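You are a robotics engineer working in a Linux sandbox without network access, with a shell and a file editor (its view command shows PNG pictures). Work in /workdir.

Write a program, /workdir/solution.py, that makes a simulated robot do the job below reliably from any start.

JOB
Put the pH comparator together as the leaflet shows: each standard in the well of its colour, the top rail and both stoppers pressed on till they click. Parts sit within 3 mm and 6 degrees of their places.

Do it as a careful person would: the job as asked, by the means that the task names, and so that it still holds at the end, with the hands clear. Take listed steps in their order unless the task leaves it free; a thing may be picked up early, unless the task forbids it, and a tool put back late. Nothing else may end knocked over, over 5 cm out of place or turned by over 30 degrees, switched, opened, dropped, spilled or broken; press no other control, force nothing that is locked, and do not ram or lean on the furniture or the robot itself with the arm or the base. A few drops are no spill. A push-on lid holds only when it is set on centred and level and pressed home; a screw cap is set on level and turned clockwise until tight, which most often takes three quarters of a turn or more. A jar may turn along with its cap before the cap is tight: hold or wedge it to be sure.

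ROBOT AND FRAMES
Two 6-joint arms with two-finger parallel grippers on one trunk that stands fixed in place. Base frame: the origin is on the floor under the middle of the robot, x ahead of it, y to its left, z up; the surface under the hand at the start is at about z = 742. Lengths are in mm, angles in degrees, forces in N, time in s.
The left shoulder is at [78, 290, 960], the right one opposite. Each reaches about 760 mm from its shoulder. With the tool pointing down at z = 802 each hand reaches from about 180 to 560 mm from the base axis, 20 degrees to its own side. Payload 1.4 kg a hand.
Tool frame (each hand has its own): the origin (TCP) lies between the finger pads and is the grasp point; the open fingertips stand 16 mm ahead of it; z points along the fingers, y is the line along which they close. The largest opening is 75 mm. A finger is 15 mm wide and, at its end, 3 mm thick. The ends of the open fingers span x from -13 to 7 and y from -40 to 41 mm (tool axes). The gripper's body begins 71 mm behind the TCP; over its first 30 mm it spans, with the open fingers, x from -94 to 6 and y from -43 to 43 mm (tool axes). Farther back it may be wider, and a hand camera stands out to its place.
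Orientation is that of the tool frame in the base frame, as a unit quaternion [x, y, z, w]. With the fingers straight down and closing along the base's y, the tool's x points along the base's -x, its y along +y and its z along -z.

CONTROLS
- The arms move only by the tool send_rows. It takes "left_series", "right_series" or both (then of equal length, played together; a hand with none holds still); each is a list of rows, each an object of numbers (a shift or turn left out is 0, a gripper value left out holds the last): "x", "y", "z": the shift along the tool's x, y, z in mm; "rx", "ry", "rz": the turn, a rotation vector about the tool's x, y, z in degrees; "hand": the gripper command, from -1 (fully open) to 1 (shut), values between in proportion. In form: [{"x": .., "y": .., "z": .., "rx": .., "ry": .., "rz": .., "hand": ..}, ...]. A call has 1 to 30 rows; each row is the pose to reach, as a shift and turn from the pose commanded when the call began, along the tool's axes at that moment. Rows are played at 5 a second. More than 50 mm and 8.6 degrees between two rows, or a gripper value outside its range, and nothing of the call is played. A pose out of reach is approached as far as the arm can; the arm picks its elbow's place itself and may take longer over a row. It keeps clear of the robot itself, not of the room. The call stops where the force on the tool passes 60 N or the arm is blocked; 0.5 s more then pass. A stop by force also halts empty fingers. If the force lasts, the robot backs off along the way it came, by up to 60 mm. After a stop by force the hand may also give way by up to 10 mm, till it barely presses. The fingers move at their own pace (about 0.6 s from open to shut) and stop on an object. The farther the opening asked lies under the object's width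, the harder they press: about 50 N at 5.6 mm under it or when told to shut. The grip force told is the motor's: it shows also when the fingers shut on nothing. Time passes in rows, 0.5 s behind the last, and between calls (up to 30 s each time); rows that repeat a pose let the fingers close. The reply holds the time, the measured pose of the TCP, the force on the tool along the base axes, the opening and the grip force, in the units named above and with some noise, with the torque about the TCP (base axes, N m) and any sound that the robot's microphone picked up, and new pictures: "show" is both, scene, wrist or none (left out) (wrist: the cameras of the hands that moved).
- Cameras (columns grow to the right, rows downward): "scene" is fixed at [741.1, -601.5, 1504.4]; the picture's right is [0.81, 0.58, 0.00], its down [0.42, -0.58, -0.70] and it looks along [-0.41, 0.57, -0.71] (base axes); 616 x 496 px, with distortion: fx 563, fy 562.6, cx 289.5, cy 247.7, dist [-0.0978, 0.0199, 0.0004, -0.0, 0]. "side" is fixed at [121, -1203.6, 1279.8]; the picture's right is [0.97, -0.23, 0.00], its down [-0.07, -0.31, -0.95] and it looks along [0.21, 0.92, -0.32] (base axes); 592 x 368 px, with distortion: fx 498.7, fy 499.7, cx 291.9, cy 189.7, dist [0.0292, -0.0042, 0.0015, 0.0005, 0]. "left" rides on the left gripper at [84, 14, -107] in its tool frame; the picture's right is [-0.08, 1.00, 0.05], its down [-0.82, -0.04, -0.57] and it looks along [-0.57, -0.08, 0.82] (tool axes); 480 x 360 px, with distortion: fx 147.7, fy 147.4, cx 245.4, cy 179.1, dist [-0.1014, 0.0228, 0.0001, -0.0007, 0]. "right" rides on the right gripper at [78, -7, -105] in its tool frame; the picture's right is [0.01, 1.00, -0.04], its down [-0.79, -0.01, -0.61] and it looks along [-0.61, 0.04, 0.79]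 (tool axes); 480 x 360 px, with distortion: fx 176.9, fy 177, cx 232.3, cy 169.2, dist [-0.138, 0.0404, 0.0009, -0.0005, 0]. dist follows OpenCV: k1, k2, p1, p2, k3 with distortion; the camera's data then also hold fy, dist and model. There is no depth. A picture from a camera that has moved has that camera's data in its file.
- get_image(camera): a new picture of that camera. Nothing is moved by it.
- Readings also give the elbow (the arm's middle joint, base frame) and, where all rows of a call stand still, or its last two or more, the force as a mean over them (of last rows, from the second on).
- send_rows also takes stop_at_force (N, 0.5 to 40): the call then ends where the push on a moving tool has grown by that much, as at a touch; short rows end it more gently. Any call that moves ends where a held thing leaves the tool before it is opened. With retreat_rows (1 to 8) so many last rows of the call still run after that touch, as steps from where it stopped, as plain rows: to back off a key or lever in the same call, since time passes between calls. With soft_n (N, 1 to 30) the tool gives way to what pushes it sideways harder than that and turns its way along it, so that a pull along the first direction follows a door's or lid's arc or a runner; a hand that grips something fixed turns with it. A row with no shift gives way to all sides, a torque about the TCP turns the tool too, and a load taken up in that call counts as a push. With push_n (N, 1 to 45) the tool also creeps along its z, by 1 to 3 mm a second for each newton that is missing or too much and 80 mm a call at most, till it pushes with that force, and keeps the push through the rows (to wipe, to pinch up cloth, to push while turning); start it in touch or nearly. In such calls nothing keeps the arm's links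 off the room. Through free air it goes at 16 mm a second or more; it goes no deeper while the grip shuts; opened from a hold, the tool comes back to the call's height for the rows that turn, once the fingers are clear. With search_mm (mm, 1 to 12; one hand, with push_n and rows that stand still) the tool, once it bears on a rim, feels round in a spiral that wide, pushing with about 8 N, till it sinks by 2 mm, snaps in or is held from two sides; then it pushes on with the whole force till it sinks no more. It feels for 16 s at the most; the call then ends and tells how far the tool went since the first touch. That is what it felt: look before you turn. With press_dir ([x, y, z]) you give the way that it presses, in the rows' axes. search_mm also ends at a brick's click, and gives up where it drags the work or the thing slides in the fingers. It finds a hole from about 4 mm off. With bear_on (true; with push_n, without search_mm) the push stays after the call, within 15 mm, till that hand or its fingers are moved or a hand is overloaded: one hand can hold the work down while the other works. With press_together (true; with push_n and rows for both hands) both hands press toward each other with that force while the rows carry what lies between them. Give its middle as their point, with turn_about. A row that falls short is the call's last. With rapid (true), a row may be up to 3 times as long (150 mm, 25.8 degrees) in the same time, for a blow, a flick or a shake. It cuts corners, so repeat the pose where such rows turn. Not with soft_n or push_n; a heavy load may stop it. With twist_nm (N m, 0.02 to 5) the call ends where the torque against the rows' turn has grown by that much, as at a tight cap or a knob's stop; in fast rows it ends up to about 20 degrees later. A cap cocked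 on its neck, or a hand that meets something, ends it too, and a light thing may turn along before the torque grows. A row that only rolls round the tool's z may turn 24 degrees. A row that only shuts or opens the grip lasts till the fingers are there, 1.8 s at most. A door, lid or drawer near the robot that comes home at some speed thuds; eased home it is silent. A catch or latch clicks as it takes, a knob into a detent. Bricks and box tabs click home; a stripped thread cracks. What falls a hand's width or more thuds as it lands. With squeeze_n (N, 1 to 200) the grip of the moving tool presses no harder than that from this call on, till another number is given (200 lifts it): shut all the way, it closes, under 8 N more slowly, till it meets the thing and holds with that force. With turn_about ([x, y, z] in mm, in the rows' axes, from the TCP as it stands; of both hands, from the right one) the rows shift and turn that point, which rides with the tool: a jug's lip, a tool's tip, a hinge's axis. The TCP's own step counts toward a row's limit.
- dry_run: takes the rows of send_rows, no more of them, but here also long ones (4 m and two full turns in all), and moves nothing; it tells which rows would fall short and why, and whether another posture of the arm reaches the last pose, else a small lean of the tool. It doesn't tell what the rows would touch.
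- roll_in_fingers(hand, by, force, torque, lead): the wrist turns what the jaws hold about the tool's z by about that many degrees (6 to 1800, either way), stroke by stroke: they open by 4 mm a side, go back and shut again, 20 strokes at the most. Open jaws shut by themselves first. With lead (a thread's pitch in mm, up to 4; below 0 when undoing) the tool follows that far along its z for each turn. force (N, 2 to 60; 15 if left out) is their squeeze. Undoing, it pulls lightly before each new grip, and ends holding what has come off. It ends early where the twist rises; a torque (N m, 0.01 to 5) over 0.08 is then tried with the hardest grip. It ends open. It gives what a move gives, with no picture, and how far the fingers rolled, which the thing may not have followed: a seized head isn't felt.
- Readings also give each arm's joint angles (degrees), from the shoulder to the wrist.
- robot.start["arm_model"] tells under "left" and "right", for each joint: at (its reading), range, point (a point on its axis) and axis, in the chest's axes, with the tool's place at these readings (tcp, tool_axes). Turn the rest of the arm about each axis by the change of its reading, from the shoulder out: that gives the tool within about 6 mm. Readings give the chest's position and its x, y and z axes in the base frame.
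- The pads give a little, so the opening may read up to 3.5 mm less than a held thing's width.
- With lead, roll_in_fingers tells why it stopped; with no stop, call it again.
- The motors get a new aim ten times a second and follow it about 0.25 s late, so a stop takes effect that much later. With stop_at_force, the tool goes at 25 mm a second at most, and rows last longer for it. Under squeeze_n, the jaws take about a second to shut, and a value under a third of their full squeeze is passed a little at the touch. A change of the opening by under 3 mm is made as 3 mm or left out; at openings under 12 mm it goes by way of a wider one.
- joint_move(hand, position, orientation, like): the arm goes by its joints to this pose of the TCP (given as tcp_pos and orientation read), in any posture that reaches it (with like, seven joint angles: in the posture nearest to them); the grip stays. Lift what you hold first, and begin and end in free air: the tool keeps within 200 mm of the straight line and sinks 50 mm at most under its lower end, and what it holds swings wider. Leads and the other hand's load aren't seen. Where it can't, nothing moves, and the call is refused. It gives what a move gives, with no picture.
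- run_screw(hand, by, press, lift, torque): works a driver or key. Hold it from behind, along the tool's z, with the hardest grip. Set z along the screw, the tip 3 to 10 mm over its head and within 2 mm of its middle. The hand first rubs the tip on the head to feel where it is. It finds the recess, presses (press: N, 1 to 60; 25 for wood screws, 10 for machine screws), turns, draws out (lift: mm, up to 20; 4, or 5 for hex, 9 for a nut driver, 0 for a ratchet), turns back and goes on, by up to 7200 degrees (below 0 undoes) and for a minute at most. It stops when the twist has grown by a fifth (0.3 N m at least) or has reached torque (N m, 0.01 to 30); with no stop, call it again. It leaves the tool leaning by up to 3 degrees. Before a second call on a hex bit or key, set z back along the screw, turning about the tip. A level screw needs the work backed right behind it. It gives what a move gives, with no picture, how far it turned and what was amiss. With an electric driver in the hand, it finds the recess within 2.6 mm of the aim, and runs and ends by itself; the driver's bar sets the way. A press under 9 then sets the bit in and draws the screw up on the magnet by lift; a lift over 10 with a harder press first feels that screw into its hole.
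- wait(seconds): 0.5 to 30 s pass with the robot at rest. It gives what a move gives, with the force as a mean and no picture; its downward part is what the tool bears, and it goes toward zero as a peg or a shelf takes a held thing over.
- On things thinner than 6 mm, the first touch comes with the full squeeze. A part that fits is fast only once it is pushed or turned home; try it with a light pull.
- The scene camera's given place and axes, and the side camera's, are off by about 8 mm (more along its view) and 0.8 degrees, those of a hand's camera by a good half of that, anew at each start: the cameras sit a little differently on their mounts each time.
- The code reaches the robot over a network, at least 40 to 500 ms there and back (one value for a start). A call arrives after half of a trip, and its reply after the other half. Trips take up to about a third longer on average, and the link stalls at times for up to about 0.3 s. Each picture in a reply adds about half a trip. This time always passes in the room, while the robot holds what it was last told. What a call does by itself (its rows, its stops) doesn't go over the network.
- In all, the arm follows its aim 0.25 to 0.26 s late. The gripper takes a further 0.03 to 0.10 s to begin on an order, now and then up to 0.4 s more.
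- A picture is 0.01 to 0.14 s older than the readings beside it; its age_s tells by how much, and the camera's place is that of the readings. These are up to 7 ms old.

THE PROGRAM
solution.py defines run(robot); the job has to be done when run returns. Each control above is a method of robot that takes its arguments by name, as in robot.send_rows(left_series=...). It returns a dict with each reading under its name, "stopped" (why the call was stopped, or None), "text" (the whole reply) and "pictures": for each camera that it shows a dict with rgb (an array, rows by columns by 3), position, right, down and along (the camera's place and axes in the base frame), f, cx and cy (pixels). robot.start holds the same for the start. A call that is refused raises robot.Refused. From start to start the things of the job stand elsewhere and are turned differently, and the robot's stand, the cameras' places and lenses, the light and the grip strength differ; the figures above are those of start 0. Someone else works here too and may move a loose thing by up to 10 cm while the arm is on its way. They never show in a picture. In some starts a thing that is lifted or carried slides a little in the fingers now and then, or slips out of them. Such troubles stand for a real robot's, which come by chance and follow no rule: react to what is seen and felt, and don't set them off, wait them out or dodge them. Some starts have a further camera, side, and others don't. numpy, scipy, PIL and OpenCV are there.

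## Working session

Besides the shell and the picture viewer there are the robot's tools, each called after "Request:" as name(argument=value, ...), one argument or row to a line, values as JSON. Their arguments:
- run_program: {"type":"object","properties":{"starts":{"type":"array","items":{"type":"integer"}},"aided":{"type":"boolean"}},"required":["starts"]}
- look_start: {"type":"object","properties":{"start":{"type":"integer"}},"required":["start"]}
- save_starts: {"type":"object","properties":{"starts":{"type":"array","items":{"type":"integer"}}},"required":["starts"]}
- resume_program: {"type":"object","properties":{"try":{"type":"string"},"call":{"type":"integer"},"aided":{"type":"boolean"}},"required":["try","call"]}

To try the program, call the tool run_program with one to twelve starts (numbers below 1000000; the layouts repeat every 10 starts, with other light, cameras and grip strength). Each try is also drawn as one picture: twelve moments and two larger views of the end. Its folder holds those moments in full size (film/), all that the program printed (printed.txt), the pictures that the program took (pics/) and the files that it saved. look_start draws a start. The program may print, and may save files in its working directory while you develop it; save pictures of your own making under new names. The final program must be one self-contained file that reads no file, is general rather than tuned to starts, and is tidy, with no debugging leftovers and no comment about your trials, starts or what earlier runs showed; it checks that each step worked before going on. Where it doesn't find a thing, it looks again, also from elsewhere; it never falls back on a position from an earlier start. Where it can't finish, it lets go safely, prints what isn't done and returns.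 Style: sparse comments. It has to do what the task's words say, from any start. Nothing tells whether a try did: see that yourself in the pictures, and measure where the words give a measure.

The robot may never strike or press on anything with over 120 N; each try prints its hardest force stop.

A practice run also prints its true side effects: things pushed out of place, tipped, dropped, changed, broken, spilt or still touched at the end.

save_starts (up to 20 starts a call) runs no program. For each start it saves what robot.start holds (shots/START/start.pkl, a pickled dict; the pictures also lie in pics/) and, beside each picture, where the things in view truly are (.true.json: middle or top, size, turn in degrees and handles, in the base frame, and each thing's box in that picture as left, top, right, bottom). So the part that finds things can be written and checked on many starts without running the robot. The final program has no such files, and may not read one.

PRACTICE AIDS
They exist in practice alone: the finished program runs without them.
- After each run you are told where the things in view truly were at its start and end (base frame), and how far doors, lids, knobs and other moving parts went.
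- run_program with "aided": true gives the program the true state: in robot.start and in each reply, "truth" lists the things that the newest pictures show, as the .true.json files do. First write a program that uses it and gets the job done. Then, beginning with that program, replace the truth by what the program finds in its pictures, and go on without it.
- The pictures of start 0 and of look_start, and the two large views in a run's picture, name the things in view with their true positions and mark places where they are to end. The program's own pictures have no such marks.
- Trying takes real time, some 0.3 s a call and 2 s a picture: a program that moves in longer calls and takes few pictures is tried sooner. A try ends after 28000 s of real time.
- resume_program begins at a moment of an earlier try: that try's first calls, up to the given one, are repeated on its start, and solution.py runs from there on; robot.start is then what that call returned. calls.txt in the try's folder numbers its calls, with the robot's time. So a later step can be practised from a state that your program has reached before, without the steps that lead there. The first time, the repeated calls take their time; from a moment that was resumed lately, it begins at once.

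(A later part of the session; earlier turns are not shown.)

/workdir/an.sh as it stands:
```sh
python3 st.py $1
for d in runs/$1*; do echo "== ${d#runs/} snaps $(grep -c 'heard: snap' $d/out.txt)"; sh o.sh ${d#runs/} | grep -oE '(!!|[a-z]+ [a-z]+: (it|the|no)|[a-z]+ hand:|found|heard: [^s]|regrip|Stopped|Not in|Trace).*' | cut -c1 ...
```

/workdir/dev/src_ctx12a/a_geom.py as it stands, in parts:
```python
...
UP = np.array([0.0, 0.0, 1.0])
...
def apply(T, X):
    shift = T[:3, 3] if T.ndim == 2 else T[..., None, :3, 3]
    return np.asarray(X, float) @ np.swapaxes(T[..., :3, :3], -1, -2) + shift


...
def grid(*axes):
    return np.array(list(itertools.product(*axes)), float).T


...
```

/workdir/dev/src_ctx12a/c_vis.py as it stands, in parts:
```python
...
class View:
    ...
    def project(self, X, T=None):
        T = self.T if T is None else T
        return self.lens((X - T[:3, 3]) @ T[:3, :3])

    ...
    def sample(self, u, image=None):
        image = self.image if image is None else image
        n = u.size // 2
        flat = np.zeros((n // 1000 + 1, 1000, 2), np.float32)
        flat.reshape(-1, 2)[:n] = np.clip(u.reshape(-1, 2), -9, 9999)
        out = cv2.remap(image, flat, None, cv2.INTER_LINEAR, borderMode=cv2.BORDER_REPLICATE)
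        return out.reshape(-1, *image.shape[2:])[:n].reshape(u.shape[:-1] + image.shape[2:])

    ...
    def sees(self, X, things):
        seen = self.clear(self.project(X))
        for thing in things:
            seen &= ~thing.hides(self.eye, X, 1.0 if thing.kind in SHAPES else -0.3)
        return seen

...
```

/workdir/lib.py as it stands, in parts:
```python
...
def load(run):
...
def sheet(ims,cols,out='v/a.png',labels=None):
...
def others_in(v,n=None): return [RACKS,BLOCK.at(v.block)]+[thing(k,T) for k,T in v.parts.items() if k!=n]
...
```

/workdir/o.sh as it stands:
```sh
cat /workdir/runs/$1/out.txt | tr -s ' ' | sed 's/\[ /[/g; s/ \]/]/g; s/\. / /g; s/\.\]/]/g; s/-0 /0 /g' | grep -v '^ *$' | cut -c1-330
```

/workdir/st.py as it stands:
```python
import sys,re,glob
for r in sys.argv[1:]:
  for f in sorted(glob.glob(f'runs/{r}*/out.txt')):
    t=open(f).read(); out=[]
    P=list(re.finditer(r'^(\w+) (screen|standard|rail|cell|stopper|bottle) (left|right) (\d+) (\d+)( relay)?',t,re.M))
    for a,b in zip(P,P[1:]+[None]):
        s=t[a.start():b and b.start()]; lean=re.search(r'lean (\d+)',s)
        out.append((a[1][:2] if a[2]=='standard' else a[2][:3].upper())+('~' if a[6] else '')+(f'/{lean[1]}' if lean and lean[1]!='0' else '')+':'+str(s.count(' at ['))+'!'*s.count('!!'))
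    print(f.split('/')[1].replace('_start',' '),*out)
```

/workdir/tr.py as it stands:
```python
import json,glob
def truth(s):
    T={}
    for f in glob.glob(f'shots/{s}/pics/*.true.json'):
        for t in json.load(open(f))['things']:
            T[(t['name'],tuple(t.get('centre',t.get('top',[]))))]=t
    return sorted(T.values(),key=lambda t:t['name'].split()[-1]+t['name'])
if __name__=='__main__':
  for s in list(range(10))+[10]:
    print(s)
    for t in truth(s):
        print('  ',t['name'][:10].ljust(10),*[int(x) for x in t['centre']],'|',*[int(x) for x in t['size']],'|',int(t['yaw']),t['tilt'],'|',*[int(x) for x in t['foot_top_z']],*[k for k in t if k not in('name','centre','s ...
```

Request:
run_program(
  starts=[1035,1005,1079,1086,1095,1019,1037,1099,1070,1053,1064,1012],
)

```text
start 1035: the program ran to its end; ended at 1267 s after 485 calls; force stops 0; side effects: none; picture: runs/061_start1035/film.png
truly, at the start (base frame, mm): green standard middle [335.0, 217.0, 783.0], turned 12.0 degrees; purple standard middle [400.0, 162.0, 783.0], turned -66.0 degrees; orange standard middle [457.0, 169.0, 783.0], turned -68.0 degrees; blue standard middle [463.0, 211.0, 783.0], turned -41.0 degrees; red standard middle [401.0, 203.0, 783.0], turned -50.0 degrees; teal standard middle [342.0, 155.0, 783.0], turned -113.0 degrees; yellow standard middle [507.0, 238.0, 783.0], turned 179.0 degrees; opal screen middle [404.0, -339.0, 782.0], turned 97.0 degrees; comparator cell middle [352.0, -188.0, 778.0], turned -4.0 degrees; comparator cell middle [509.0, -337.0, 778.0], turned 38.0 degrees; indicator bottle middle [513.0, -471.0, 773.0], turned -177.0 degrees; top rail middle [398.0, -69.0, 766.0], turned 97.0 degrees; cell stopper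 middle [430.0, -306.0, 762.0], turned -54.0 degrees; cell stopper middle [536.0, -245.0, 762.0], turned 114.0 degrees; brown work board middle [492.0, -74.0, 758.0], turned -83.0 degrees; comparator block middle [517.0, -71.0, 787.0], turned -83.0 degrees
truly, at the end (base frame, mm): green standard middle [533.0, -69.0, 790.0], turned -38.0 degrees; purple standard middle [545.0, -161.0, 790.0], turned -116.0 degrees; orange standard middle [525.0, -8.0, 790.0], turned -58.0 degrees; blue standard middle [541.0, -130.0, 790.0], turned -91.0 degrees; red standard middle [521.0, 23.0, 790.0], turned -10.0 degrees; teal standard middle [537.0, -100.0, 790.0], turned -163.0 degrees; yellow standard middle [529.0, -39.0, 790.0], turned 179.0 degrees; opal screen middle [548.0, -67.0, 789.0], turned -83.0 degrees; comparator cell middle [490.0, -58.0, 785.0], turned -25.0 degrees; comparator cell middle [483.0, 2.0, 785.0], turned 78.0 degrees; indicator bottle middle [501.0, -143.0, 788.0], turned -147.0 degrees; top rail middle [533.0, -69.0, 823.0], turned -83.0 degrees; cell stopper middle [490.0, -58.0, 812.0], turned -24.0 degrees; cell stopper middle [483.0, 2.0, 812.0], turned -136.0 degrees
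DONE cpu 199 pics 104

start 1005: the program ran to its end; ended at 1321 s after 494 calls; force stops 0; side effects: none; picture: runs/061_start1005/film.png
truly, at the start (base frame, mm): green standard middle [335.0, 217.0, 783.0], turned 12.0 degrees; purple standard middle [400.0, 162.0, 783.0], turned -66.0 degrees; orange standard middle [457.0, 169.0, 783.0], turned -68.0 degrees; blue standard middle [463.0, 211.0, 783.0], turned -41.0 degrees; red standard middle [401.0, 203.0, 783.0], turned -50.0 degrees; teal standard middle [342.0, 155.0, 783.0], turned -113.0 degrees; yellow standard middle [507.0, 238.0, 783.0], turned 179.0 degrees; opal screen middle [404.0, -339.0, 782.0], turned 97.0 degrees; comparator cell middle [352.0, -188.0, 778.0], turned -4.0 degrees; comparator cell middle [509.0, -337.0, 778.0], turned 38.0 degrees; indicator bottle middle [513.0, -471.0, 773.0], turned -177.0 degrees; top rail middle [398.0, -69.0, 766.0], turned 97.0 degrees; cell stopper middle [430.0, -306.0, 762.0], turned -54.0 degrees; cell stopper middle [536.0, -245.0, 762.0], turned 114.0 degrees; brown work board middle [492.0, -74.0, 758.0], turned -83.0 degrees; comparator block middle [517.0, -71.0, 787.0], turned -83.0 degrees
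truly, at the end (base frame, mm): green standard middle [506.0, -72.0, 790.0], turned -36.0 degrees; purple standard middle [521.0, -164.0, 790.0], turned -115.0 degrees; orange standard middle [496.0, -12.0, 790.0], turned -36.0 degrees; blue standard middle [516.0, -133.0, 790.0], turned -90.0 degrees; red standard middle [491.0, 19.0, 790.0], turned -18.0 degrees; teal standard middle [511.0, -103.0, 790.0], turned -161.0 degrees; yellow standard middle [501.0, -42.0, 790.0], turned -180.0 degrees; opal screen middle [521.0, -69.0, 789.0], turned -81.0 degrees; comparator cell middle [463.0, -63.0, 785.0], turned -21.0 degrees; comparator cell middle [453.0, -3.0, 785.0], turned 80.0 degrees; indicator bottle middle [476.0, -147.0, 788.0], turned -145.0 degrees; top rail middle [506.0, -72.0, 823.0], turned -81.0 degrees; cell stopper middle [453.0, -3.0, 812.0], turned -12.0 degrees; cell stopper middle [463.0, -63.0, 812.0], turned 45.0 degrees
DONE cpu 203 pics 108

start 1079: the program ran to its end; ended at 4004 s after 1345 calls; force stops 0; side effects: none; picture: runs/061_start1079/film.png
truly, at the start (base frame, mm): green standard middle [478.0, 34.0, 772.0], turned -117.0 degrees; purple standard middle [596.0, 16.0, 772.0], turned -5.0 degrees; orange standard middle [537.0, 25.0, 772.0], turned -94.0 degrees; blue standard middle [463.0, 88.0, 772.0], turned 154.0 degrees; red standard middle [603.0, 107.0, 772.0], turned 154.0 degrees; teal standard middle [665.0, 70.0, 772.0], turned -161.0 degrees; yellow standard middle [547.0, 89.0, 772.0], turned 173.0 degrees; opal screen middle [397.0, -474.0, 771.0], turned 81.0 degrees; comparator cell middle [465.0, -402.0, 767.0], turned -130.0 degrees; comparator cell middle [384.0,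 -369.0, 767.0], turned -36.0 degrees; indicator bottle middle [458.0, -519.0, 770.0], turned -126.0 degrees; top rail middle [447.0, -191.0, 755.0], turned 76.0 degrees; cell stopper middle [392.0, -250.0, 751.0], turned -67.0 degrees; cell stopper middle [438.0, -483.0, 751.0], turned -135.0 degrees; brown work board middle [561.0, -236.0, 746.0], turned -99.0 degrees; comparator block middle [586.0, -240.0, 777.0], turned -99.0 degrees
truly, at the end (base frame, mm): green standard middle [559.0, -237.0, 780.0], turned -174.0 degrees; purple standard middle [533.0, -329.0, 780.0], turned -51.0 degrees; orange standard middle [577.0, -175.0, 780.0], turned -141.0 degrees; blue standard middle [542.0, -298.0, 780.0], turned 98.0 degrees; red standard middle [585.0, -144.0, 780.0], turned 96.0 degrees; teal standard middle [551.0, -268.0, 780.0], turned 133.0 degrees; yellow standard middle [568.0, -206.0, 780.0], turned 127.0 degrees; opal screen middle [575.0, -240.0, 779.0], turned -106.0 degrees; comparator cell middle [465.0, -402.0, 767.0], turned -130.0 degrees; comparator cell middle [393.0, -346.0, 767.0], turned -31.0 degrees; indicator bottle middle [458.0, -519.0, 770.0], turned -126.0 degrees; top rail middle [559.0, -237.0, 814.0], turned 74.0 degrees; cell stopper middle [392.0, -250.0, 751.0], turned -67.0 degrees; cell stopper middle [438.0, -483.0, 751.0], turned -135.0 degrees; comparator block middle [543.0, -232.0, 777.0], turned -106.0 degrees
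middle cell outer cell cpu 1297 pics 491

start 1086: the program ran to its end; ended at 1258 s after 503 calls; force stops 0; side effects: none; picture: runs/061_start1086/film.png
truly, at the start (base frame, mm): green standard middle [329.0, 269.0, 782.0], turned -92.0 degrees; purple standard middle [356.0, 233.0, 782.0], turned -80.0 degrees; orange standard middle [288.0, 195.0, 782.0], turned -154.0 degrees; blue standard middle [288.0, 284.0, 782.0], turned 19.0 degrees; red standard middle [411.0, 215.0, 782.0], turned 111.0 degrees; teal standard middle [458.0, 315.0, 782.0], turned 42.0 degrees; yellow standard middle [402.0, 305.0, 782.0], turned 65.0 degrees; opal screen middle [382.0, -254.0, 781.0], turned 95.0 degrees; comparator cell middle [433.0, -367.0, 777.0], turned -125.0 degrees; comparator cell middle [563.0, -254.0, 777.0], turned 128.0 degrees; indicator bottle middle [472.0, -406.0, 772.0], turned 41.0 degrees; top rail middle [348.0, -6.0, 765.0], turned 107.0 degrees; cell stopper middle [512.0, -152.0, 761.0], turned 18.0 degrees; cell stopper middle [412.0, -235.0, 761.0], turned 15.0 degrees; brown work board middle [462.0, 3.0, 757.0], turned -80.0 degrees; comparator block middle [486.0, 7.0, 786.0], turned -80.0 degrees
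truly, at the end (base frame, mm): green standard middle [503.0, 10.0, 789.0], turned -31.0 degrees; purple standard middle [520.0, -80.0, 789.0], turned -129.0 degrees; orange standard middle [492.0, 70.0, 789.0], turned -74.0 degrees; blue standard middle [514.0, -50.0, 789.0], turned -42.0 degrees; red standard middle [486.0, 101.0, 789.0], turned 141.0 degrees; teal standard middle [509.0, -21.0, 789.0], turned 52.0 degrees; yellow standard middle [497.0, 40.0, 789.0], turned 75.0 degrees; opal screen middle [519.0, 12.0, 788.0], turned 101.0 degrees; comparator cell middle [449.0, 78.0, 784.0], turned -75.0 degrees; comparator cell middle [459.0, 18.0, 784.0], turned 168.0 degrees; indicator bottle middle [475.0, -65.0, 787.0], turned 81.0 degrees; top rail middle [503.0, 10.0, 822.0], turned -79.0 degrees; cell stopper middle [449.0, 78.0, 811.0], turned 0.0 degrees; cell stopper middle [459.0, 18.0, 811.0], turned -5.0 degrees
DONE cpu 131 pics 108

start 1095: the program ran to its end; ended at 1516 s after 510 calls; force stops 0; side effects: none; picture: runs/061_start1095/film.png
truly, at the start (base frame, mm): green standard middle [335.0, 217.0, 783.0], turned 12.0 degrees; purple standard middle [400.0, 162.0, 783.0], turned -66.0 degrees; orange standard middle [457.0, 169.0, 783.0], turned -68.0 degrees; blue standard middle [463.0, 211.0, 783.0], turned -41.0 degrees; red standard middle [401.0, 203.0, 783.0], turned -50.0 degrees; teal standard middle [342.0, 155.0, 783.0], turned -113.0 degrees; yellow standard middle [507.0, 238.0, 783.0], turned 179.0 degrees; opal screen middle [404.0, -339.0, 782.0], turned 97.0 degrees; comparator cell middle [352.0, -188.0, 778.0], turned -4.0 degrees; comparator cell middle [509.0, -337.0, 778.0],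 turned 38.0 degrees; indicator bottle middle [513.0, -471.0, 773.0], turned -177.0 degrees; top rail middle [398.0, -69.0, 766.0], turned 97.0 degrees; cell stopper middle [430.0, -306.0, 762.0], turned -54.0 degrees; cell stopper middle [536.0, -245.0, 762.0], turned 114.0 degrees; brown work board middle [492.0, -74.0, 758.0], turned -83.0 degrees; comparator block middle [517.0, -71.0, 787.0], turned -83.0 degrees
truly, at the end (base frame, mm): green standard middle [522.0, -72.0, 790.0], turned -38.0 degrees; purple standard middle [531.0, -164.0, 790.0], turned -127.0 degrees; orange standard middle [515.0, -11.0, 790.0], turned -49.0 degrees; blue standard middle [528.0, -134.0, 790.0], turned -22.0 degrees; red standard middle [512.0, 19.0, 790.0], turned -21.0 degrees; teal standard middle [525.0, -103.0, 790.0], turned -164.0 degrees; yellow standard middle [518.0, -42.0, 790.0], turned -173.0 degrees; opal screen middle [537.0, -71.0, 789.0], turned -84.0 degrees; comparator cell middle [479.0, -61.0, 785.0], turned -15.0 degrees; comparator cell middle [473.0, 0.0, 785.0], turned 86.0 degrees; indicator bottle middle [487.0, -146.0, 788.0], turned -139.0 degrees; top rail middle [522.0, -72.0, 823.0], turned 96.0 degrees; cell stopper middle [473.0, 0.0, 812.0], turned -6.0 degrees; cell stopper middle [479.0, -61.0, 812.0], turned 53.0 degrees
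DONE cpu 168 pics 108

start 1019: the program ran to its end; ended at 3596 s after 1448 calls; force stops 0; side effects: none; picture: runs/061_start1019/film.png
truly, at the start (base frame, mm): green standard middle [478.0, 34.0, 772.0], turned -117.0 degrees; purple standard middle [596.0, 16.0, 772.0], turned -5.0 degrees; orange standard middle [537.0, 25.0, 772.0], turned -94.0 degrees; blue standard middle [463.0, 89.0, 772.0], turned 154.0 degrees; red standard middle [603.0, 107.0, 772.0], turned 154.0 degrees; teal standard middle [665.0, 70.0, 772.0], turned -161.0 degrees; yellow standard middle [547.0, 89.0, 772.0], turned 173.0 degrees; opal screen middle [397.0, -474.0, 771.0], turned 81.0 degrees; comparator cell middle [465.0, -401.0, 767.0], turned -130.0 degrees; comparator cell middle [384.0, -369.0, 767.0], turned -36.0 degrees; indicator bottle middle [458.0, -519.0, 770.0], turned -126.0 degrees; top rail middle [447.0, -191.0, 755.0], turned 76.0 degrees; cell stopper middle [392.0, -250.0, 751.0], turned -67.0 degrees; cell stopper middle [438.0, -483.0, 751.0], turned -135.0 degrees; brown work board middle [561.0, -236.0, 746.0], turned -99.0 degrees; comparator block middle [586.0, -240.0, 777.0], turned -99.0 degrees
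truly, at the end (base frame, mm): green standard middle [574.0, -240.0, 780.0], turned -175.0 degrees; purple standard middle [546.0, -331.0, 780.0], turned -62.0 degrees; orange standard middle [592.0, -178.0, 780.0], turned -141.0 degrees; blue standard middle [555.0, -301.0, 780.0], turned 97.0 degrees; red standard middle [601.0, -147.0, 780.0], turned 149.0 degrees; teal standard middle [564.0, -270.0, 780.0], turned 141.0 degrees; yellow standard middle [583.0, -209.0, 780.0], turned 116.0 degrees; opal screen middle [589.0, -243.0, 779.0], turned -107.0 degrees; comparator cell middle [537.0, -212.0, 775.0], turned -118.0 degrees; comparator cell middle [556.0, -151.0, 775.0], turned -4.0 degrees; indicator bottle middle [512.0, -297.0, 778.0], turned -103.0 degrees; top rail middle [573.0, -240.0, 814.0], turned 73.0 degrees; cell stopper middle [556.0, -151.0, 803.0], turned -46.0 degrees; cell stopper middle [537.0, -212.0, 803.0], turned -84.0 degrees; comparator block middle [557.0, -235.0, 777.0], turned -107.0 degrees
DONE cpu 209 pics 242

start 1037: the program ran to its end; ended at 1109 s after 468 calls; force stops 0; side effects: none; picture: runs/061_start1037/film.png
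truly, at the start (base frame, mm): green standard middle [472.0, 45.0, 768.0], turned 61.0 degrees; purple standard middle [528.0, 38.0, 768.0], turned 63.0 degrees; orange standard middle [472.0, 135.0, 768.0], turned -129.0 degrees; blue standard middle [396.0, 71.0, 768.0], turned 177.0 degrees; red standard middle [423.0, 113.0, 768.0], turned 40.0 degrees; teal standard middle [592.0, 92.0, 768.0], turned 168.0 degrees; yellow standard middle [533.0, 127.0, 768.0], turned 70.0 degrees; opal screen middle [355.0, -434.0, 767.0], turned 83.0 degrees; comparator cell middle [376.0, -578.0, 756.0], turned 18.0 degrees; comparator cell middle [423.0, -366.0, 764.0], turned -118.0 degrees; indicator bottle middle [483.0, -545.0, 766.0], turned -101.0 degrees; top rail middle [416.0, -106.0, 752.0], turned -83.0 degrees; cell stopper middle [324.0, -269.0, 741.0], turned 39.0 degrees; cell stopper middle [308.0, -523.0, 748.0], turned -28.0 degrees; brown work board middle [503.0, -202.0, 744.0], turned -97.0 degrees; comparator block middle [528.0, -205.0, 773.0], turned -97.0 degrees
truly, at the end (base frame, mm): green standard middle [544.0, -207.0, 776.0], turned 11.0 degrees; purple standard middle [533.0, -297.0, 776.0], turned 26.0 degrees; orange standard middle [551.0, -146.0, 776.0], turned -177.0 degrees; blue standard middle [536.0, -267.0, 776.0], turned 128.0 degrees; red standard middle [555.0, -116.0, 776.0], turned 0.0 degrees; teal standard middle [541.0, -237.0, 776.0], turned 128.0 degrees; yellow standard middle [548.0, -177.0, 776.0], turned 21.0 degrees; opal screen middle [559.0, -208.0, 775.0], turned -97.0 degrees; comparator cell middle [513.0, -126.0, 771.0], turned 57.0 degrees; comparator cell middle [505.0, -187.0, 771.0], turned -107.0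 degrees; indicator bottle middle [495.0, -269.0, 774.0], turned -81.0 degrees; top rail middle [544.0, -207.0, 808.0], turned 83.0 degrees; cell stopper middle [505.0, -187.0, 798.0], turned 70.0 degrees; cell stopper middle [513.0, -126.0, 798.0], turned 62.0 degrees
DONE cpu 154 pics 102

start 1099: the program ran to its end; ended at 1871 s after 682 calls; force stops 0; side effects: none; picture: runs/061_start1099/film.png
truly, at the start (base frame, mm): green standard middle [478.0, 34.0, 772.0], turned -117.0 degrees; purple standard middle [596.0, 16.0, 772.0], turned -5.0 degrees; orange standard middle [537.0, 25.0, 772.0], turned -94.0 degrees; blue standard middle [463.0, 89.0, 772.0], turned 154.0 degrees; red standard middle [603.0, 107.0, 772.0], turned 154.0 degrees; teal standard middle [665.0, 70.0, 772.0], turned -161.0 degrees; yellow standard middle [547.0, 89.0, 772.0], turned 173.0 degrees; opal screen middle [397.0, -474.0, 771.0], turned 81.0 degrees; comparator cell middle [465.0, -402.0, 767.0], turned -130.0 degrees; comparator cell middle [384.0, -369.0, 767.0], turned -36.0 degrees; indicator bottle middle [458.0, -519.0, 770.0], turned -126.0 degrees; top rail middle [447.0, -191.0, 755.0], turned 76.0 degrees; cell stopper middle [392.0, -250.0, 751.0], turned -67.0 degrees; cell stopper middle [438.0, -483.0, 751.0], turned -135.0 degrees; brown work board middle [561.0, -236.0, 746.0], turned -99.0 degrees; comparator block middle [586.0, -240.0, 777.0], turned -99.0 degrees
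truly, at the end (base frame, mm): green standard middle [595.0, -240.0, 780.0], turned -167.0 degrees; purple standard middle [579.0, -335.0, 780.0], turned -45.0 degrees; orange standard middle [605.0, -178.0, 780.0], turned -134.0 degrees; blue standard middle [584.0, -304.0, 780.0], turned 104.0 degrees; red standard middle [610.0, -146.0, 780.0], turned 125.0 degrees; teal standard middle [590.0, -272.0, 780.0], turned 139.0 degrees; yellow standard middle [600.0, -209.0, 780.0], turned 123.0 degrees; opal screen middle [611.0, -242.0, 779.0], turned -99.0 degrees; comparator cell middle [554.0, -218.0, 775.0], turned -107.0 degrees; comparator cell middle [565.0, -155.0, 775.0], turned 14.0 degrees; indicator bottle middle [541.0, -305.0, 778.0], turned -96.0 degrees; top rail middle [595.0, -241.0, 814.0], turned 81.0 degrees; cell stopper middle [565.0, -155.0, 803.0], turned -26.0 degrees; cell stopper middle [554.0, -218.0, 803.0], turned -72.0 degrees
DONE cpu 189 pics 138

start 1070: the program ran to its end; ended at 813 s after 258 calls; force stops 0; side effects: none; picture: runs/061_start1070/film.png
truly, at the start (base frame, mm): green standard middle [468.0, 286.0, 780.0], turned -167.0 degrees; purple standard middle [301.0, 206.0, 780.0], turned 159.0 degrees; orange standard middle [352.0, 274.0, 780.0], turned -172.0 degrees; blue standard middle [295.0, 268.0, 780.0], turned -149.0 degrees; red standard middle [417.0, 218.0, 780.0], turned 113.0 degrees; teal standard middle [407.0, 254.0, 780.0], turned 72.0 degrees; yellow standard middle [359.0, 212.0, 780.0], turned 149.0 degrees; opal screen middle [332.0, -287.0, 779.0], turned -81.0 degrees; comparator cell middle [510.0, -260.0, 775.0], turned -117.0 degrees; comparator cell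 middle [464.0, -303.0, 775.0], turned -138.0 degrees; indicator bottle middle [545.0, -316.0, 778.0], turned 158.0 degrees; top rail middle [342.0, -24.0, 764.0], turned -86.0 degrees; cell stopper middle [365.0, -193.0, 760.0], turned -65.0 degrees; cell stopper middle [382.0, -99.0, 760.0], turned 8.0 degrees; brown work board middle [446.0, -28.0, 755.0], turned -84.0 degrees; comparator block middle [472.0, -25.0, 785.0], turned -84.0 degrees
truly, at the end (base frame, mm): green standard middle [468.0, 286.0, 780.0], turned -167.0 degrees; purple standard middle [301.0, 206.0, 780.0], turned 159.0 degrees; orange standard middle [352.0, 274.0, 780.0], turned -172.0 degrees; blue standard middle [295.0, 268.0, 780.0], turned -149.0 degrees; red standard middle [417.0, 218.0, 780.0], turned 113.0 degrees; teal standard middle [407.0, 254.0, 780.0], turned 72.0 degrees; yellow standard middle [359.0, 212.0, 780.0], turned 149.0 degrees; opal screen middle [332.0, -287.0, 779.0], turned -81.0 degrees; comparator cell middle [510.0, -260.0, 775.0], turned -117.0 degrees; comparator cell middle [464.0, -303.0, 775.0], turned -138.0 degrees; indicator bottle middle [545.0, -316.0, 778.0], turned 158.0 degrees; top rail middle [342.0, -24.0, 764.0], turned -86.0 degrees; cell stopper middle [365.0, -193.0, 760.0], turned -65.0 degrees; cell stopper middle [382.0, -99.0, 760.0], turned 8.0 degrees
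opal screen purple standard cpu 152 pics 106

start 1053: the program ran to its end; ended at 3090 s after 987 calls; force stops 0; side effects: none; picture: runs/061_start1053/film.png
truly, at the start (base frame, mm): green standard middle [438.0, 276.0, 782.0], turned 120.0 degrees; purple standard middle [562.0, 246.0, 782.0], turned -86.0 degrees; orange standard middle [558.0, 306.0, 782.0], turned -140.0 degrees; blue standard middle [604.0, 336.0, 782.0], turned 45.0 degrees; red standard middle [486.0, 323.0, 782.0], turned -20.0 degrees; teal standard middle [496.0, 266.0, 782.0], turned -31.0 degrees; yellow standard middle [451.0, 239.0, 782.0], turned 77.0 degrees; opal screen middle [490.0, -255.0, 781.0], turned 107.0 degrees; comparator cell middle [543.0, -324.0, 777.0], turned 74.0 degrees; comparator cell middle [440.0, -342.0, 770.0], turned 47.0 degrees; indicator bottle middle [630.0, -398.0, 773.0], turned 150.0 degrees; top rail middle [501.0, 215.0, 760.0], turned 6.0 degrees; cell stopper middle [526.0, -164.0, 762.0], turned 165.0 degrees; cell stopper middle [425.0, -122.0, 755.0], turned -49.0 degrees; brown work board middle [583.0, 11.0, 758.0], turned -86.0 degrees; comparator block middle [607.0, 12.0, 786.0], turned -86.0 degrees
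truly, at the end (base frame, mm): green standard middle [438.0, 276.0, 782.0], turned 120.0 degrees; purple standard middle [562.0, 246.0, 782.0], turned -86.0 degrees; orange standard middle [558.0, 306.0, 782.0], turned -140.0 degrees; blue standard middle [604.0, 336.0, 782.0], turned 45.0 degrees; red standard middle [486.0, 323.0, 782.0], turned -20.0 degrees; teal standard middle [496.0, 266.0, 782.0], turned -31.0 degrees; yellow standard middle [451.0, 239.0, 782.0], turned 77.0 degrees; opal screen middle [672.0, 6.0, 768.0], turned -86.0 degrees; comparator cell middle [543.0, -324.0, 777.0], turned 74.0 degrees; comparator cell middle [440.0, -342.0, 770.0], turned 47.0 degrees; indicator bottle middle [630.0, -398.0, 773.0], turned 150.0 degrees; top rail middle [501.0, 215.0, 760.0], turned 6.0 degrees; cell stopper middle [526.0, -164.0, 762.0], turned 165.0 degrees; cell stopper middle [425.0, -122.0, 755.0], turned -49.0 degrees
opal screen purple standard cpu 1542 pics 411

start 1064: the program ran to its end; ended at 1639 s after 603 calls; force stops 0; side effects: none; picture: runs/061_start1064/film.png
truly, at the start (base frame, mm): green standard middle [379.0, 253.0, 768.0], turned 15.0 degrees; purple standard middle [419.0, 327.0, 768.0], turned -93.0 degrees; orange standard middle [323.0, 240.0, 768.0], turned 67.0 degrees; blue standard middle [364.0, 313.0, 768.0], turned 87.0 degrees; red standard middle [251.0, 262.0, 768.0], turned 76.0 degrees; teal standard middle [268.0, 226.0, 768.0], turned 75.0 degrees; yellow standard middle [309.0, 300.0, 768.0], turned 163.0 degrees; opal screen middle [403.0, -250.0, 767.0], turned 100.0 degrees; comparator cell middle [369.0, -128.0, 763.0], turned 130.0 degrees; comparator cell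 middle [531.0, -214.0, 763.0], turned 61.0 degrees; indicator bottle middle [591.0, -258.0, 766.0], turned -95.0 degrees; top rail middle [308.0, 72.0, 751.0], turned -68.0 degrees; cell stopper middle [408.0, -385.0, 740.0], turned -42.0 degrees; cell stopper middle [308.0, -151.0, 740.0], turned -133.0 degrees; brown work board middle [442.0, 19.0, 743.0], turned -76.0 degrees; comparator block middle [466.0, 25.0, 772.0], turned -76.0 degrees
truly, at the end (base frame, mm): green standard middle [482.0, 28.0, 775.0], turned 45.0 degrees; purple standard middle [505.0, -60.0, 775.0], turned -93.0 degrees; orange standard middle [467.0, 87.0, 775.0], turned 137.0 degrees; blue standard middle [497.0, -30.0, 775.0], turned 67.0 degrees; red standard middle [460.0, 117.0, 775.0], turned 165.0 degrees; teal standard middle [490.0, 0.0, 775.0], turned 4.0 degrees; yellow standard middle [475.0, 58.0, 775.0], turned 124.0 degrees; opal screen middle [498.0, 32.0, 774.0], turned 104.0 degrees; comparator cell middle [439.0, 34.0, 770.0], turned 111.0 degrees; comparator cell middle [424.0, 93.0, 770.0], turned 92.0 degrees; indicator bottle middle [460.0, -47.0, 773.0], turned -65.0 degrees; top rail middle [483.0, 29.0, 808.0], turned -76.0 degrees; cell stopper middle [424.0, 93.0, 797.0], turned 60.0 degrees; cell stopper middle [439.0, 34.0, 797.0], turned -73.0 degrees
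DONE cpu 348 pics 134

start 1012: the program ran to its end; ended at 1502 s after 592 calls; force stops 0; side effects: none; picture: runs/061_start1012/film.png
truly, at the start (base frame, mm): green standard middle [553.0, 108.0, 766.0], turned 160.0 degrees; purple standard middle [452.0, 87.0, 766.0], turned 24.0 degrees; orange standard middle [503.0, 59.0, 766.0], turned -43.0 degrees; blue standard middle [510.0, 146.0, 766.0], turned -131.0 degrees; red standard middle [566.0, 144.0, 766.0], turned 142.0 degrees; teal standard middle [464.0, 126.0, 766.0], turned 79.0 degrees; yellow standard middle [608.0, 164.0, 766.0], turned -37.0 degrees; opal screen middle [436.0, -396.0, 766.0], turned 88.0 degrees; comparator cell middle [465.0, -494.0, 762.0], turned 161.0 degrees; comparator cell middle [416.0, -218.0, 762.0], turned -73.0 degrees; indicator bottle middle [550.0, -542.0, 757.0], turned 23.0 degrees; top rail middle [453.0, -158.0, 751.0], turned 88.0 degrees; cell stopper middle [537.0, -327.0, 747.0], turned -16.0 degrees; cell stopper middle [486.0, -244.0, 747.0], turned 77.0 degrees
truly, at the end (base frame, mm): green standard middle [586.0, -161.0, 774.0], turned 112.0 degrees; purple standard middle [570.0, -249.0, 774.0], turned -34.0 degrees; orange standard middle [596.0, -101.0, 774.0], turned -91.0 degrees; blue standard middle [575.0, -219.0, 774.0], turned 171.0 degrees; red standard middle [601.0, -72.0, 774.0], turned 155.0 degrees; teal standard middle [580.0, -190.0, 774.0], turned 20.0 degrees; yellow standard middle [591.0, -131.0, 774.0], turned -55.0 degrees; opal screen middle [600.0, -162.0, 773.0], turned -100.0 degrees; comparator cell middle [560.0, -80.0, 769.0], turned -157.0 degrees; comparator cell middle [549.0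, -139.0, 769.0], turned -82.0 degrees; indicator bottle middle [534.0, -220.0, 772.0], turned 45.0 degrees; top rail middle [585.0, -161.0, 806.0], turned -100.0 degrees; cell stopper middle [549.0, -139.0, 796.0], turned 96.0 degrees; cell stopper middle [560.0, -80.0, 796.0], turned 119.0 degrees
DONE cpu 186 pics 112
```

```bash
cd /workdir; sh an.sh 061 16 | cut -c1-900
```

```text
061 1005 SCR:1 pu:1 bl:1 te:2 gr:3 ye:1 or:1 re:1 RAI:1 CEL:1 CEL:1 STO:1 STO:1 BOT:1
061 1012 SCR:1 pu:1 bl:1 te:1 gr:2 ye:6 or:1 re:1 RAI/3:1 CEL:1 CEL:2 STO:1 STO:1 BOT:1
061 1019 SCR:1 pu:1 bl:1 te~:1 te:1 gr:1 ye:1 or:1 re:111!!!!!!!!!!!!!!!!!!! re:1 RAI:4 CEL:1 CEL:1 STO:1 STO:1 BOT:1
061 1035 SCR/6:1 pu:1 bl:1 te:1 gr:1 ye:1 or:1 re:1 RAI:1 CEL:1 CEL:1 STO:1 STO:1 BOT:1
061 1037 SCR:1 pu:1 bl:1 te:1 gr:1 ye:1 or:1 re:1 RAI:1 CEL:2 CEL:1 STO:1 STO:1 BOT:1
061 1053 SCR/27:1 SCR:0 SCR:0
061 1064 SCR:1 pu:1 bl:1 te:1 gr:1 ye:1 or:1 re:1 RAI:0 RAI~/108:1 RAI~/36:1 RAI/3:1 CEL:1 CEL:1 STO:1 STO:0 STO:1 BOT:1
061 1070
061 1079 SCR:1 pu:2 bl:1 te~:1 te:1 gr:1 ye:2 or:1 re:1 RAI:1 CEL~:0 CEL~:0
061 1086 SCR:1 pu:1 bl:1 te:1 gr:2 ye:1 or:1 re:1 RAI/3:1 CEL:1 CEL:1 STO:0 STO:1 STO:1 BOT:1
061 1095 SCR:1 pu:1 bl:1 te:1 gr:2 ye:1 or:1 re:2 RAI:2 CEL:1 CEL:1 STO:1 STO:1 BOT:1
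061 1099 SCR:2 pu:1 bl:1 te~:1 te:1 gr:1 ye:2 or:1 re:13! re:2 RAI:1 CEL:1 CEL:1 STO:2 STO:1 BOT:1
== 061_start1005 snaps 3

== 061_start1012 snaps 3

== 061_start1019 snaps 3
 1 found [-158 299 29] 0 0| 7 !! it won't go in| 1 !! it can't be lined up with its place| 3 !! it won't go in| 8 !! it can't be lined up with its place| 1 found [-170 -248 7] 90 -142|
== 061_start1035 snaps 3

== 061_start1037 snaps 3

== 061_start1053 snaps 0
 1 opal screen: it isn't in its place| 1 found [-47 5 24] 90 -180| 1 opal screen: no hand can take it from there| 1 found [-8 -1 27] 0 0| 1 opal screen: no hand can take it from there| 1 found [-26 1 43] 0 1| 1 opal screen: it isn't where it was| 1 found [-46 26 24] 90 -180| 1 opal screen: no hand can take it from there| 1 found [1 -5 20] 0 0| 1 opal screen: no hand can take it from there| 1 found [-37 -16 19] 0 0| 1 opal screen: it isn't where it was| 1 found [4 -1 18] 0 0| 1 opal screen: no hand can take it from there| 1 found [-220 300 -7] 90 0|
== 061_start1064 snaps 3
 1 top rail: it isn't where it was| 1 found [-184 79 10] 180 4| 1 found [-8 306 24] 90 -90| 1 found [-137 19 13] 0 0| 1 outer stopper: it wasn't between the fingers| 1 found [-106 -379 2] 0 0|
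== 061_start1070 snaps 0
 1 Stopped: the purple standard is nowhere to be seen.| 1 Not in place: opal screen, purple standard, blue standard, teal standard, green standard, |
== 061_start1079 snaps 1
 1 found [-204 -189 1] 90 -90| 1 found [-157 298 29] 0 0| 1 found [124 -33 2] 90 -90| 1 found [-204 -291 1] 90 -270| 1 found [-205 -285 1] 90 -90| 1 found [124 -57 2] 90 -90| 1 found [124 -2 2] 90 -270| 1 found [-204 -318 1] 90 -90| 1 middle cell: it wasn't between the fingers| 1 found [-205 -297 1] 90 -90| 1 middle cell: it wasn't between the fingers| 1 found [124 17 2] 90 89| 1 found [124 15 2] 90 -90| 1 found [124 -33 2] 90 -269| 1 found [124 -57 2] 90 -270| 1 found [124 -12 2] 90 -90|
== 061_start1086 snaps 3
 1 middle stopper: it isn't where it was| 1 found [-122 -130 9] 0 0|
== 061_start1095 snaps 3

== 061_start1099 snaps 3
 1 found [-157 298 29] 0 0| 1 !! it won't go in| 1 found [-157 239 29] 0 0|
```

```bash
cd /workdir; export OMP_NUM_THREADS=1 OPENBLAS_NUM_THREADS=1; sed -n 60,120p lib.py; cat src/z_dev.py; cat > t23.py <<'E'
from lib import *
ims=[];lab=[]
for r,ks in (('1070',(2,10,20,32)),('1079',(2,10,20,32)),('1095',(2,10,20,32))):
    L,V,arms=load('runs/061_start'+r)
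    for k in ks: ims.append(cv2.resize(V[k].image[:280],None,fx=0.68,fy=0.68,interpolation=cv2.INTER_AREA)); lab.append(f'{r} {k} {V[k].side}')
sheet(ims,4,labels=lab)
E
python3 t23.py
```

```text
        a=arms[d['side']]; a.q,a.lag,a.gap,a.kit=d['q'],d['lag'],d['gap'],d['kit']
        R.get_image=lambda camera: L['log'][d['i']][2]
        before=a.tool; v=a.look(others); v.before=before; v.side=d['side']; v.q=a.q; v.lag=a.lag; views.append(v)
    return L,views,arms
BLK={0:(472,-25,6),1:(588,94,8),2:(585,-156,-2),3:(607,12,4),4:(466,26,14),5:(517,-71,7),6:(486,7,10),7:(528,-205,-7),8:(461,-59,-1),9:(586,-240,-9)}
def survey(s):
    L,V,arms=load(SURVEYS[s]); P,X=pickle.load(open(f'v/rep{s}.pkl','rb'))
    for v,(T,sup) in zip(V,P): v.T,v.support=T,sup
    for k in arms: arms[k].x=X[k]
    return V,arms
def kit_truth(s):
    T=truth(s%10); sc=[t for t in T if t['name']=='top rail'][0]['size'][0]/250
    z0=[t for t in T if t['name']=='opal screen'][0]['foot_top_z'][0]
    x,y,a=BLK[s%10]; K=pose((x,y,z0),about(2,a))@pose((15.85*sc,0,0))
    return [(t['name'],apply(inv(K),[*t['centre'][:2],t['foot_top_z'][0]])/sc,wrap(t['yaw']-a-90,180)) for t in T if 'bo' not in t['name'].split()[-1][:2] and 'block' not in t['name'] or 'bottle' in t['name']]
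def extra(o): return [l for l in o['text'].split('\n') if not l.startswith(('left_','right_','chest','clock','left joints','right joints'))]
def thing(n,T): return Thing(n,*SHAPES[n.split()[-1]]).at(T)
def posed(v,n): return thing(n,v.tool@v.grip if v.held==n else v.parts[n])
def others_in(v,n=None): return [RACKS,BLOCK.at(v.block)]+[thing(k,T) for k,T in v.parts.items() if k!=n]
def fake_job(L,arms):
    job=Job(FakeRobot(L['log'][0][2])); job.arms=list(arms.values()); return job
def history(L,word):
    last={}
    for i,(n,k,o) in enumerate(L['log']):
        for t in o.get('truth') or []:
            if word in t['name']:
                key=(tuple(t['centre']),t['yaw'],t['tilt'])
                if key not in last: print(i,o.get('clock'),t['name'],key)
                last[key]=1
def kit_frame(L):
    T=L['log'][0][2]['truth']; b=[t for t in T if 'block' in t['name']][0]
    sc=[t for t in T if t['name']=='top rail'][0]['size'][0]/250
    return pose((*b['centre'][:2],b['foot_top_z'][0]),about(2,b['yaw']+90))@pose((15.85*sc,0,0)),sc
def true_at(L,i,word):
    K,sc=kit_frame(L)
    return [((apply(inv(K),t['centre'])/sc).round(),t['yaw'],t['tilt']) for t in L['log'][i][2].get('truth') or [] if word in t['name']]
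def sv(n):
    D,start=pickle.load(open(f'v/sv/{n}.pkl','rb')); S=[]
    for d in D:
        v=View.__new__(View); v.__dict__.update(d); v.image=v.image.astype(np.float32); S.append(v)
    return S,Job(FakeRobot(start))
def svs():
    out={}
    for f in sorted(glob.glob('v/sv/*.pkl')): out[int(f[:-4].split('start')[1])]=f[5:-4]
    return sorted(out.items())
Thing.refuted=[]
Thing.seat=Spot(RACKS,pose((900,0,0)),0,np.eye(4))

DEV = {}
main = globals().get("main", run)


def run(robot):
    import pickle, traceback, time
    np.set_printoptions(suppress=True, precision=2, linewidth=220, legacy='1.25')
    for c in ("scene", "left", "right"):
        if c not in robot.start["pictures"]:
            o = robot.wait(seconds=0.5)
            robot.start.update({k: v for k, v in o.items() if k not in ("pictures", "truth")})
            robot.start["pictures"].update(robot.get_image(camera=c)["pictures"])
    log = [("start", {}, robot.start)]

    class Spy:
        start, Refused = robot.start, robot.Refused

        def __getattr__(self, name):
            def call(**k):
                o = getattr(robot, name)(**k)
                log.append((name, k, o))
                ex = [l for l in o['text'].split('\n') if l and not l.startswith(('left', 'right', 'chest', 'clock', 'stops so far', 'stopped'))]
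                if name != 'get_image' and (ex or o['stopped']): print('<<', len(log) - 1, name, (o['stopped'] or '')[:75], *ex, '>>')
                return o
            return call
    DEV['log'] = log
    views, moves = [], []
    look, send = Arm.look, Arm.send

    def spy_look(self, *a, **k):
        v = look(self, *a, **k)
        v.index = len(log) - 1
        views.append(dict(i=len(log) - 1, side=self.side, T=v.T, tool=v.tool, q=self.q, lag=self.lag, x=self.x, gap=self.gap, support=v.support, kit=self.kit, model=self.tool, bracket=self.bracket,
                          held=self.held and self.held.name, grip=self.grip, block=a[0].T, parts={p.name: p.T for p in a[1]}))
        return v

    def spy_send(self, commands, *a, **k):
        q0 = self.q
        o = send(self, commands, *a, **k)
        moves.append(dict(i=len(log) - 1, side=self.side, q0=q0, cmd=np.array(commands), q=self.q, loads=self.linkage.loads(self.q), synced=self.synced, tool=self.tool, force=self.force))
        return o
    Arm.look, Arm.send = spy_look, spy_send
    t0 = time.process_time()
    import contextlib
    with open('out.txt', 'w') as fh:
        try:
            with contextlib.redirect_stdout(fh):
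                main(Spy())
        except BaseException:
            fh.write(traceback.format_exc())
            print(traceback.format_exc()[-130:])
    print(DEV.get('summary', ''), end=' ')
    print('cpu', round(time.process_time() - t0), 'pics', len(views))
    pickle.dump(dict(log=log, views=views, moves=moves, notes=DEV.get('notes')), open("log.pkl", "wb"))
```

View /workdir/v/a.png

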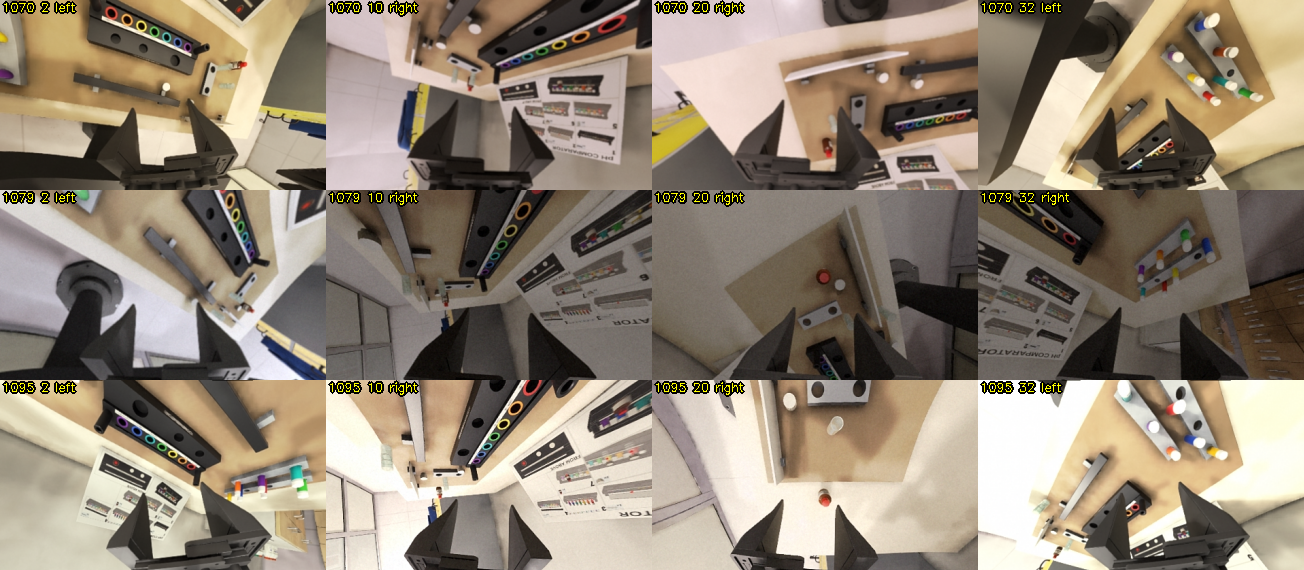

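```bash
cd /workdir; export OMP_NUM_THREADS=1 OPENBLAS_NUM_THREADS=1; df -h . | tail -1; ls v/sv | wc -l; ls runs/*/log.pkl | wc -l; grep -l "svs()" *.py; cat > t24.py <<'E'
from lib import *
def samples(v,job):
    things=others_in(v)
    rack=np.array([(x,y,14.4) for y,xs in((299,(-129,-73,-17)),(238.3,(-129,-73))) for x0 in xs for x in (x0-8,x0,x0+8)]+[(x,-201,12.7) for x in(-60,-50,-40)])
    board=grid(range(-180,110,25),range(-340,341,40),(0.4,)).T
    blk=apply(v.block,grid((-50,-30),range(-120,121,12),(20.4,)).T)
    strip=apply(v.block,grid((-14,),range(-100,101,4),(26.4,)).T)
    out=[]
    for X,pc in ((rack+0.4*UP,50),(board,50),(blk,50),(strip,80)):
        ok=v.sees(X,things)&(norm(X-v.eye,axis=1)<330)
        out.append(np.percentile(v.sample(v.project(X))[ok],pc,axis=0) if ok.sum()>2 else [np.nan]*3)
    return np.array(out)
if __name__=='__main__':
  for r in ('061_start1070','061_start1079'):
    L,V,arms=load('runs/'+r); print(r)
    for k,v in list(enumerate(V))[:40:2]:
        if v.support: print(k,v.side,np.nan_to_num(samples(v,None)).astype(int).tolist(),v.image.mean((0,1)).round(),np.percentile(v.image,90,axis=(0,1)))
E
python3 t24.py
```

```text
/dev/vda        252G   22G   60G  27% /
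38
200
lib.py
ph.py
061_start1070
2 left [[0, 0, 0], [172, 134, 84], [92, 84, 73], [255, 248, 226]] [138. 124.  97.] [229. 215. 184.]
4 left [[0, 0, 0], [178, 144, 94], [122, 111, 94], [253, 243, 219]] [143. 132. 108.] [243. 233. 210.]
6 left [[169, 160, 138], [183, 149, 92], [99, 90, 78], [249, 240, 217]] [154. 138. 108.] [212. 198. 169.]
8 left [[0, 0, 0], [165, 128, 81], [103, 95, 81], [251, 241, 218]] [134. 120.  94.] [215. 199. 171.]
10 right [[0, 0, 0], [152, 116, 86], [48, 42, 41], [213, 201, 200]] [146. 131. 123.] [220. 204. 205.]
12 right [[0, 0, 0], [155, 119, 87], [45, 40, 39], [225, 212, 211]] [128. 113. 103.] [207. 189. 178.]
14 right [[130, 118, 115], [135, 103, 76], [45, 41, 39], [212, 200, 199]] [125. 110.  98.] [191. 172. 162.]
16 right [[150, 138, 135], [171, 128, 93], [55, 49, 47], [240, 224, 224]] [147. 129. 115.] [218. 198. 187.]
18 right [[176, 164, 166], [158, 123, 91], [0, 0, 0], [0, 0, 0]] [156. 138. 123.] [232. 210. 204.]
20 right [[127, 117, 115], [158, 119, 94], [50, 45, 43], [0, 0, 0]] [155. 137. 124.] [235. 213. 208.]
22 right [[0, 0, 0], [143, 111, 84], [0, 0, 0], [0, 0, 0]] [139. 121. 106.] [228. 209. 198.]
24 right [[173, 162, 163], [156, 121, 89], [46, 41, 39], [201, 190, 187]] [142. 122. 106.] [206. 186. 177.]
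26 right [[192, 180, 182], [151, 115, 85], [51, 45, 44], [225, 212, 211]] [123. 104.  92.] [212. 192. 182.]
28 right [[206, 192, 195], [163, 123, 90], [48, 42, 41], [240, 224, 223]] [141. 120. 105.] [224. 200. 187.]
30 right [[164, 150, 145], [174, 133, 99], [55, 49, 47], [239, 226, 225]] [118. 101.  89.] [200. 181. 166.]
32 left [[161, 151, 130], [166, 131, 86], [74, 68, 59], [0, 0, 0]] [151. 135. 107.] [240. 223. 189.]
34 left [[181, 172, 150], [184, 146, 93], [152, 138, 119], [254, 247, 223]] [149. 133. 104.] [230. 217. 184.]
36 left [[185, 174, 150], [186, 148, 93], [102, 93, 79], [242, 226, 205]] [167. 149. 115.] [232. 216. 180.]
38 left [[0, 0, 0], [158, 123, 77], [54, 48, 40], [235, 226, 205]] [130. 119.  97.] [228. 215. 191.]
061_start1079
0 left [[0, 0, 0], [132, 115, 94], [37, 37, 39], [179, 180, 187]] [121. 117. 117.] [197. 196. 203.]
2 left [[0, 0, 0], [167, 148, 119], [68, 68, 70], [229, 229, 239]] [131. 126. 124.] [220. 216. 219.]
4 left [[0, 0, 0], [170, 154, 125], [81, 80, 84], [218, 220, 229]] [127. 123. 122.] [212. 209. 213.]
6 left [[0, 0, 0], [163, 146, 119], [47, 47, 50], [188, 188, 195]] [131. 126. 120.] [197. 194. 196.]
8 right [[0, 0, 0], [94, 77, 56], [21, 19, 19], [113, 108, 104]] [75. 67. 59.] [116. 108. 102.]
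10 right [[0, 0, 0], [109, 96, 75], [38, 35, 34], [134, 129, 127]] [90. 83. 77.] [133. 126. 122.]
12 right [[113, 108, 107], [95, 76, 57], [37, 34, 33], [124, 119, 116]] [87. 79. 72.] [132. 125. 121.]
14 right [[0, 0, 0], [97, 79, 60], [24, 21, 22], [128, 124, 122]] [87. 80. 75.] [133. 126. 123.]
16 right [[0, 0, 0], [105, 92, 72], [0, 0, 0], [0, 0, 0]] [86. 78. 70.] [135. 124. 116.]
18 right [[0, 0, 0], [104, 90, 71], [0, 0, 0], [0, 0, 0]] [92. 83. 75.] [136. 126. 121.]
20 right [[106, 101, 101], [103, 88, 69], [23, 22, 22], [0, 0, 0]] [88. 80. 73.] [135. 126. 119.]
22 right [[0, 0, 0], [108, 95, 74], [32, 27, 29], [122, 116, 114]] [82. 75. 68.] [127. 118. 111.]
24 right [[101, 97, 97], [89, 72, 54], [23, 23, 21], [107, 102, 103]] [82. 74. 68.] [127. 120. 114.]
26 right [[0, 0, 0], [94, 79, 58], [27, 25, 25], [118, 114, 112]] [71. 63. 55.] [120. 113. 107.]
28 right [[87, 84, 84], [89, 74, 53], [32, 31, 30], [114, 109, 107]] [75. 68. 61.] [113. 106. 101.]
30 right [[100, 95, 94], [104, 89, 65], [30, 28, 28], [138, 133, 131]] [82. 72. 65.] [131. 123. 116.]
32 right [[94, 89, 89], [87, 71, 51], [28, 26, 26], [122, 116, 113]] [79. 71. 63.] [117. 110. 104.]
34 right [[95, 93, 92], [87, 73, 56], [0, 0, 0], [0, 0, 0]] [83. 75. 68.] [120. 113. 109.]
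36 left [[160, 161, 170], [141, 126, 101], [0, 0, 0], [0, 0, 0]] [147. 143. 141.] [199. 196. 200.]
38 left [[175, 177, 188], [162, 143, 117], [54, 54, 57], [198, 194, 198]] [147. 141. 136.] [214. 211. 211.]
```

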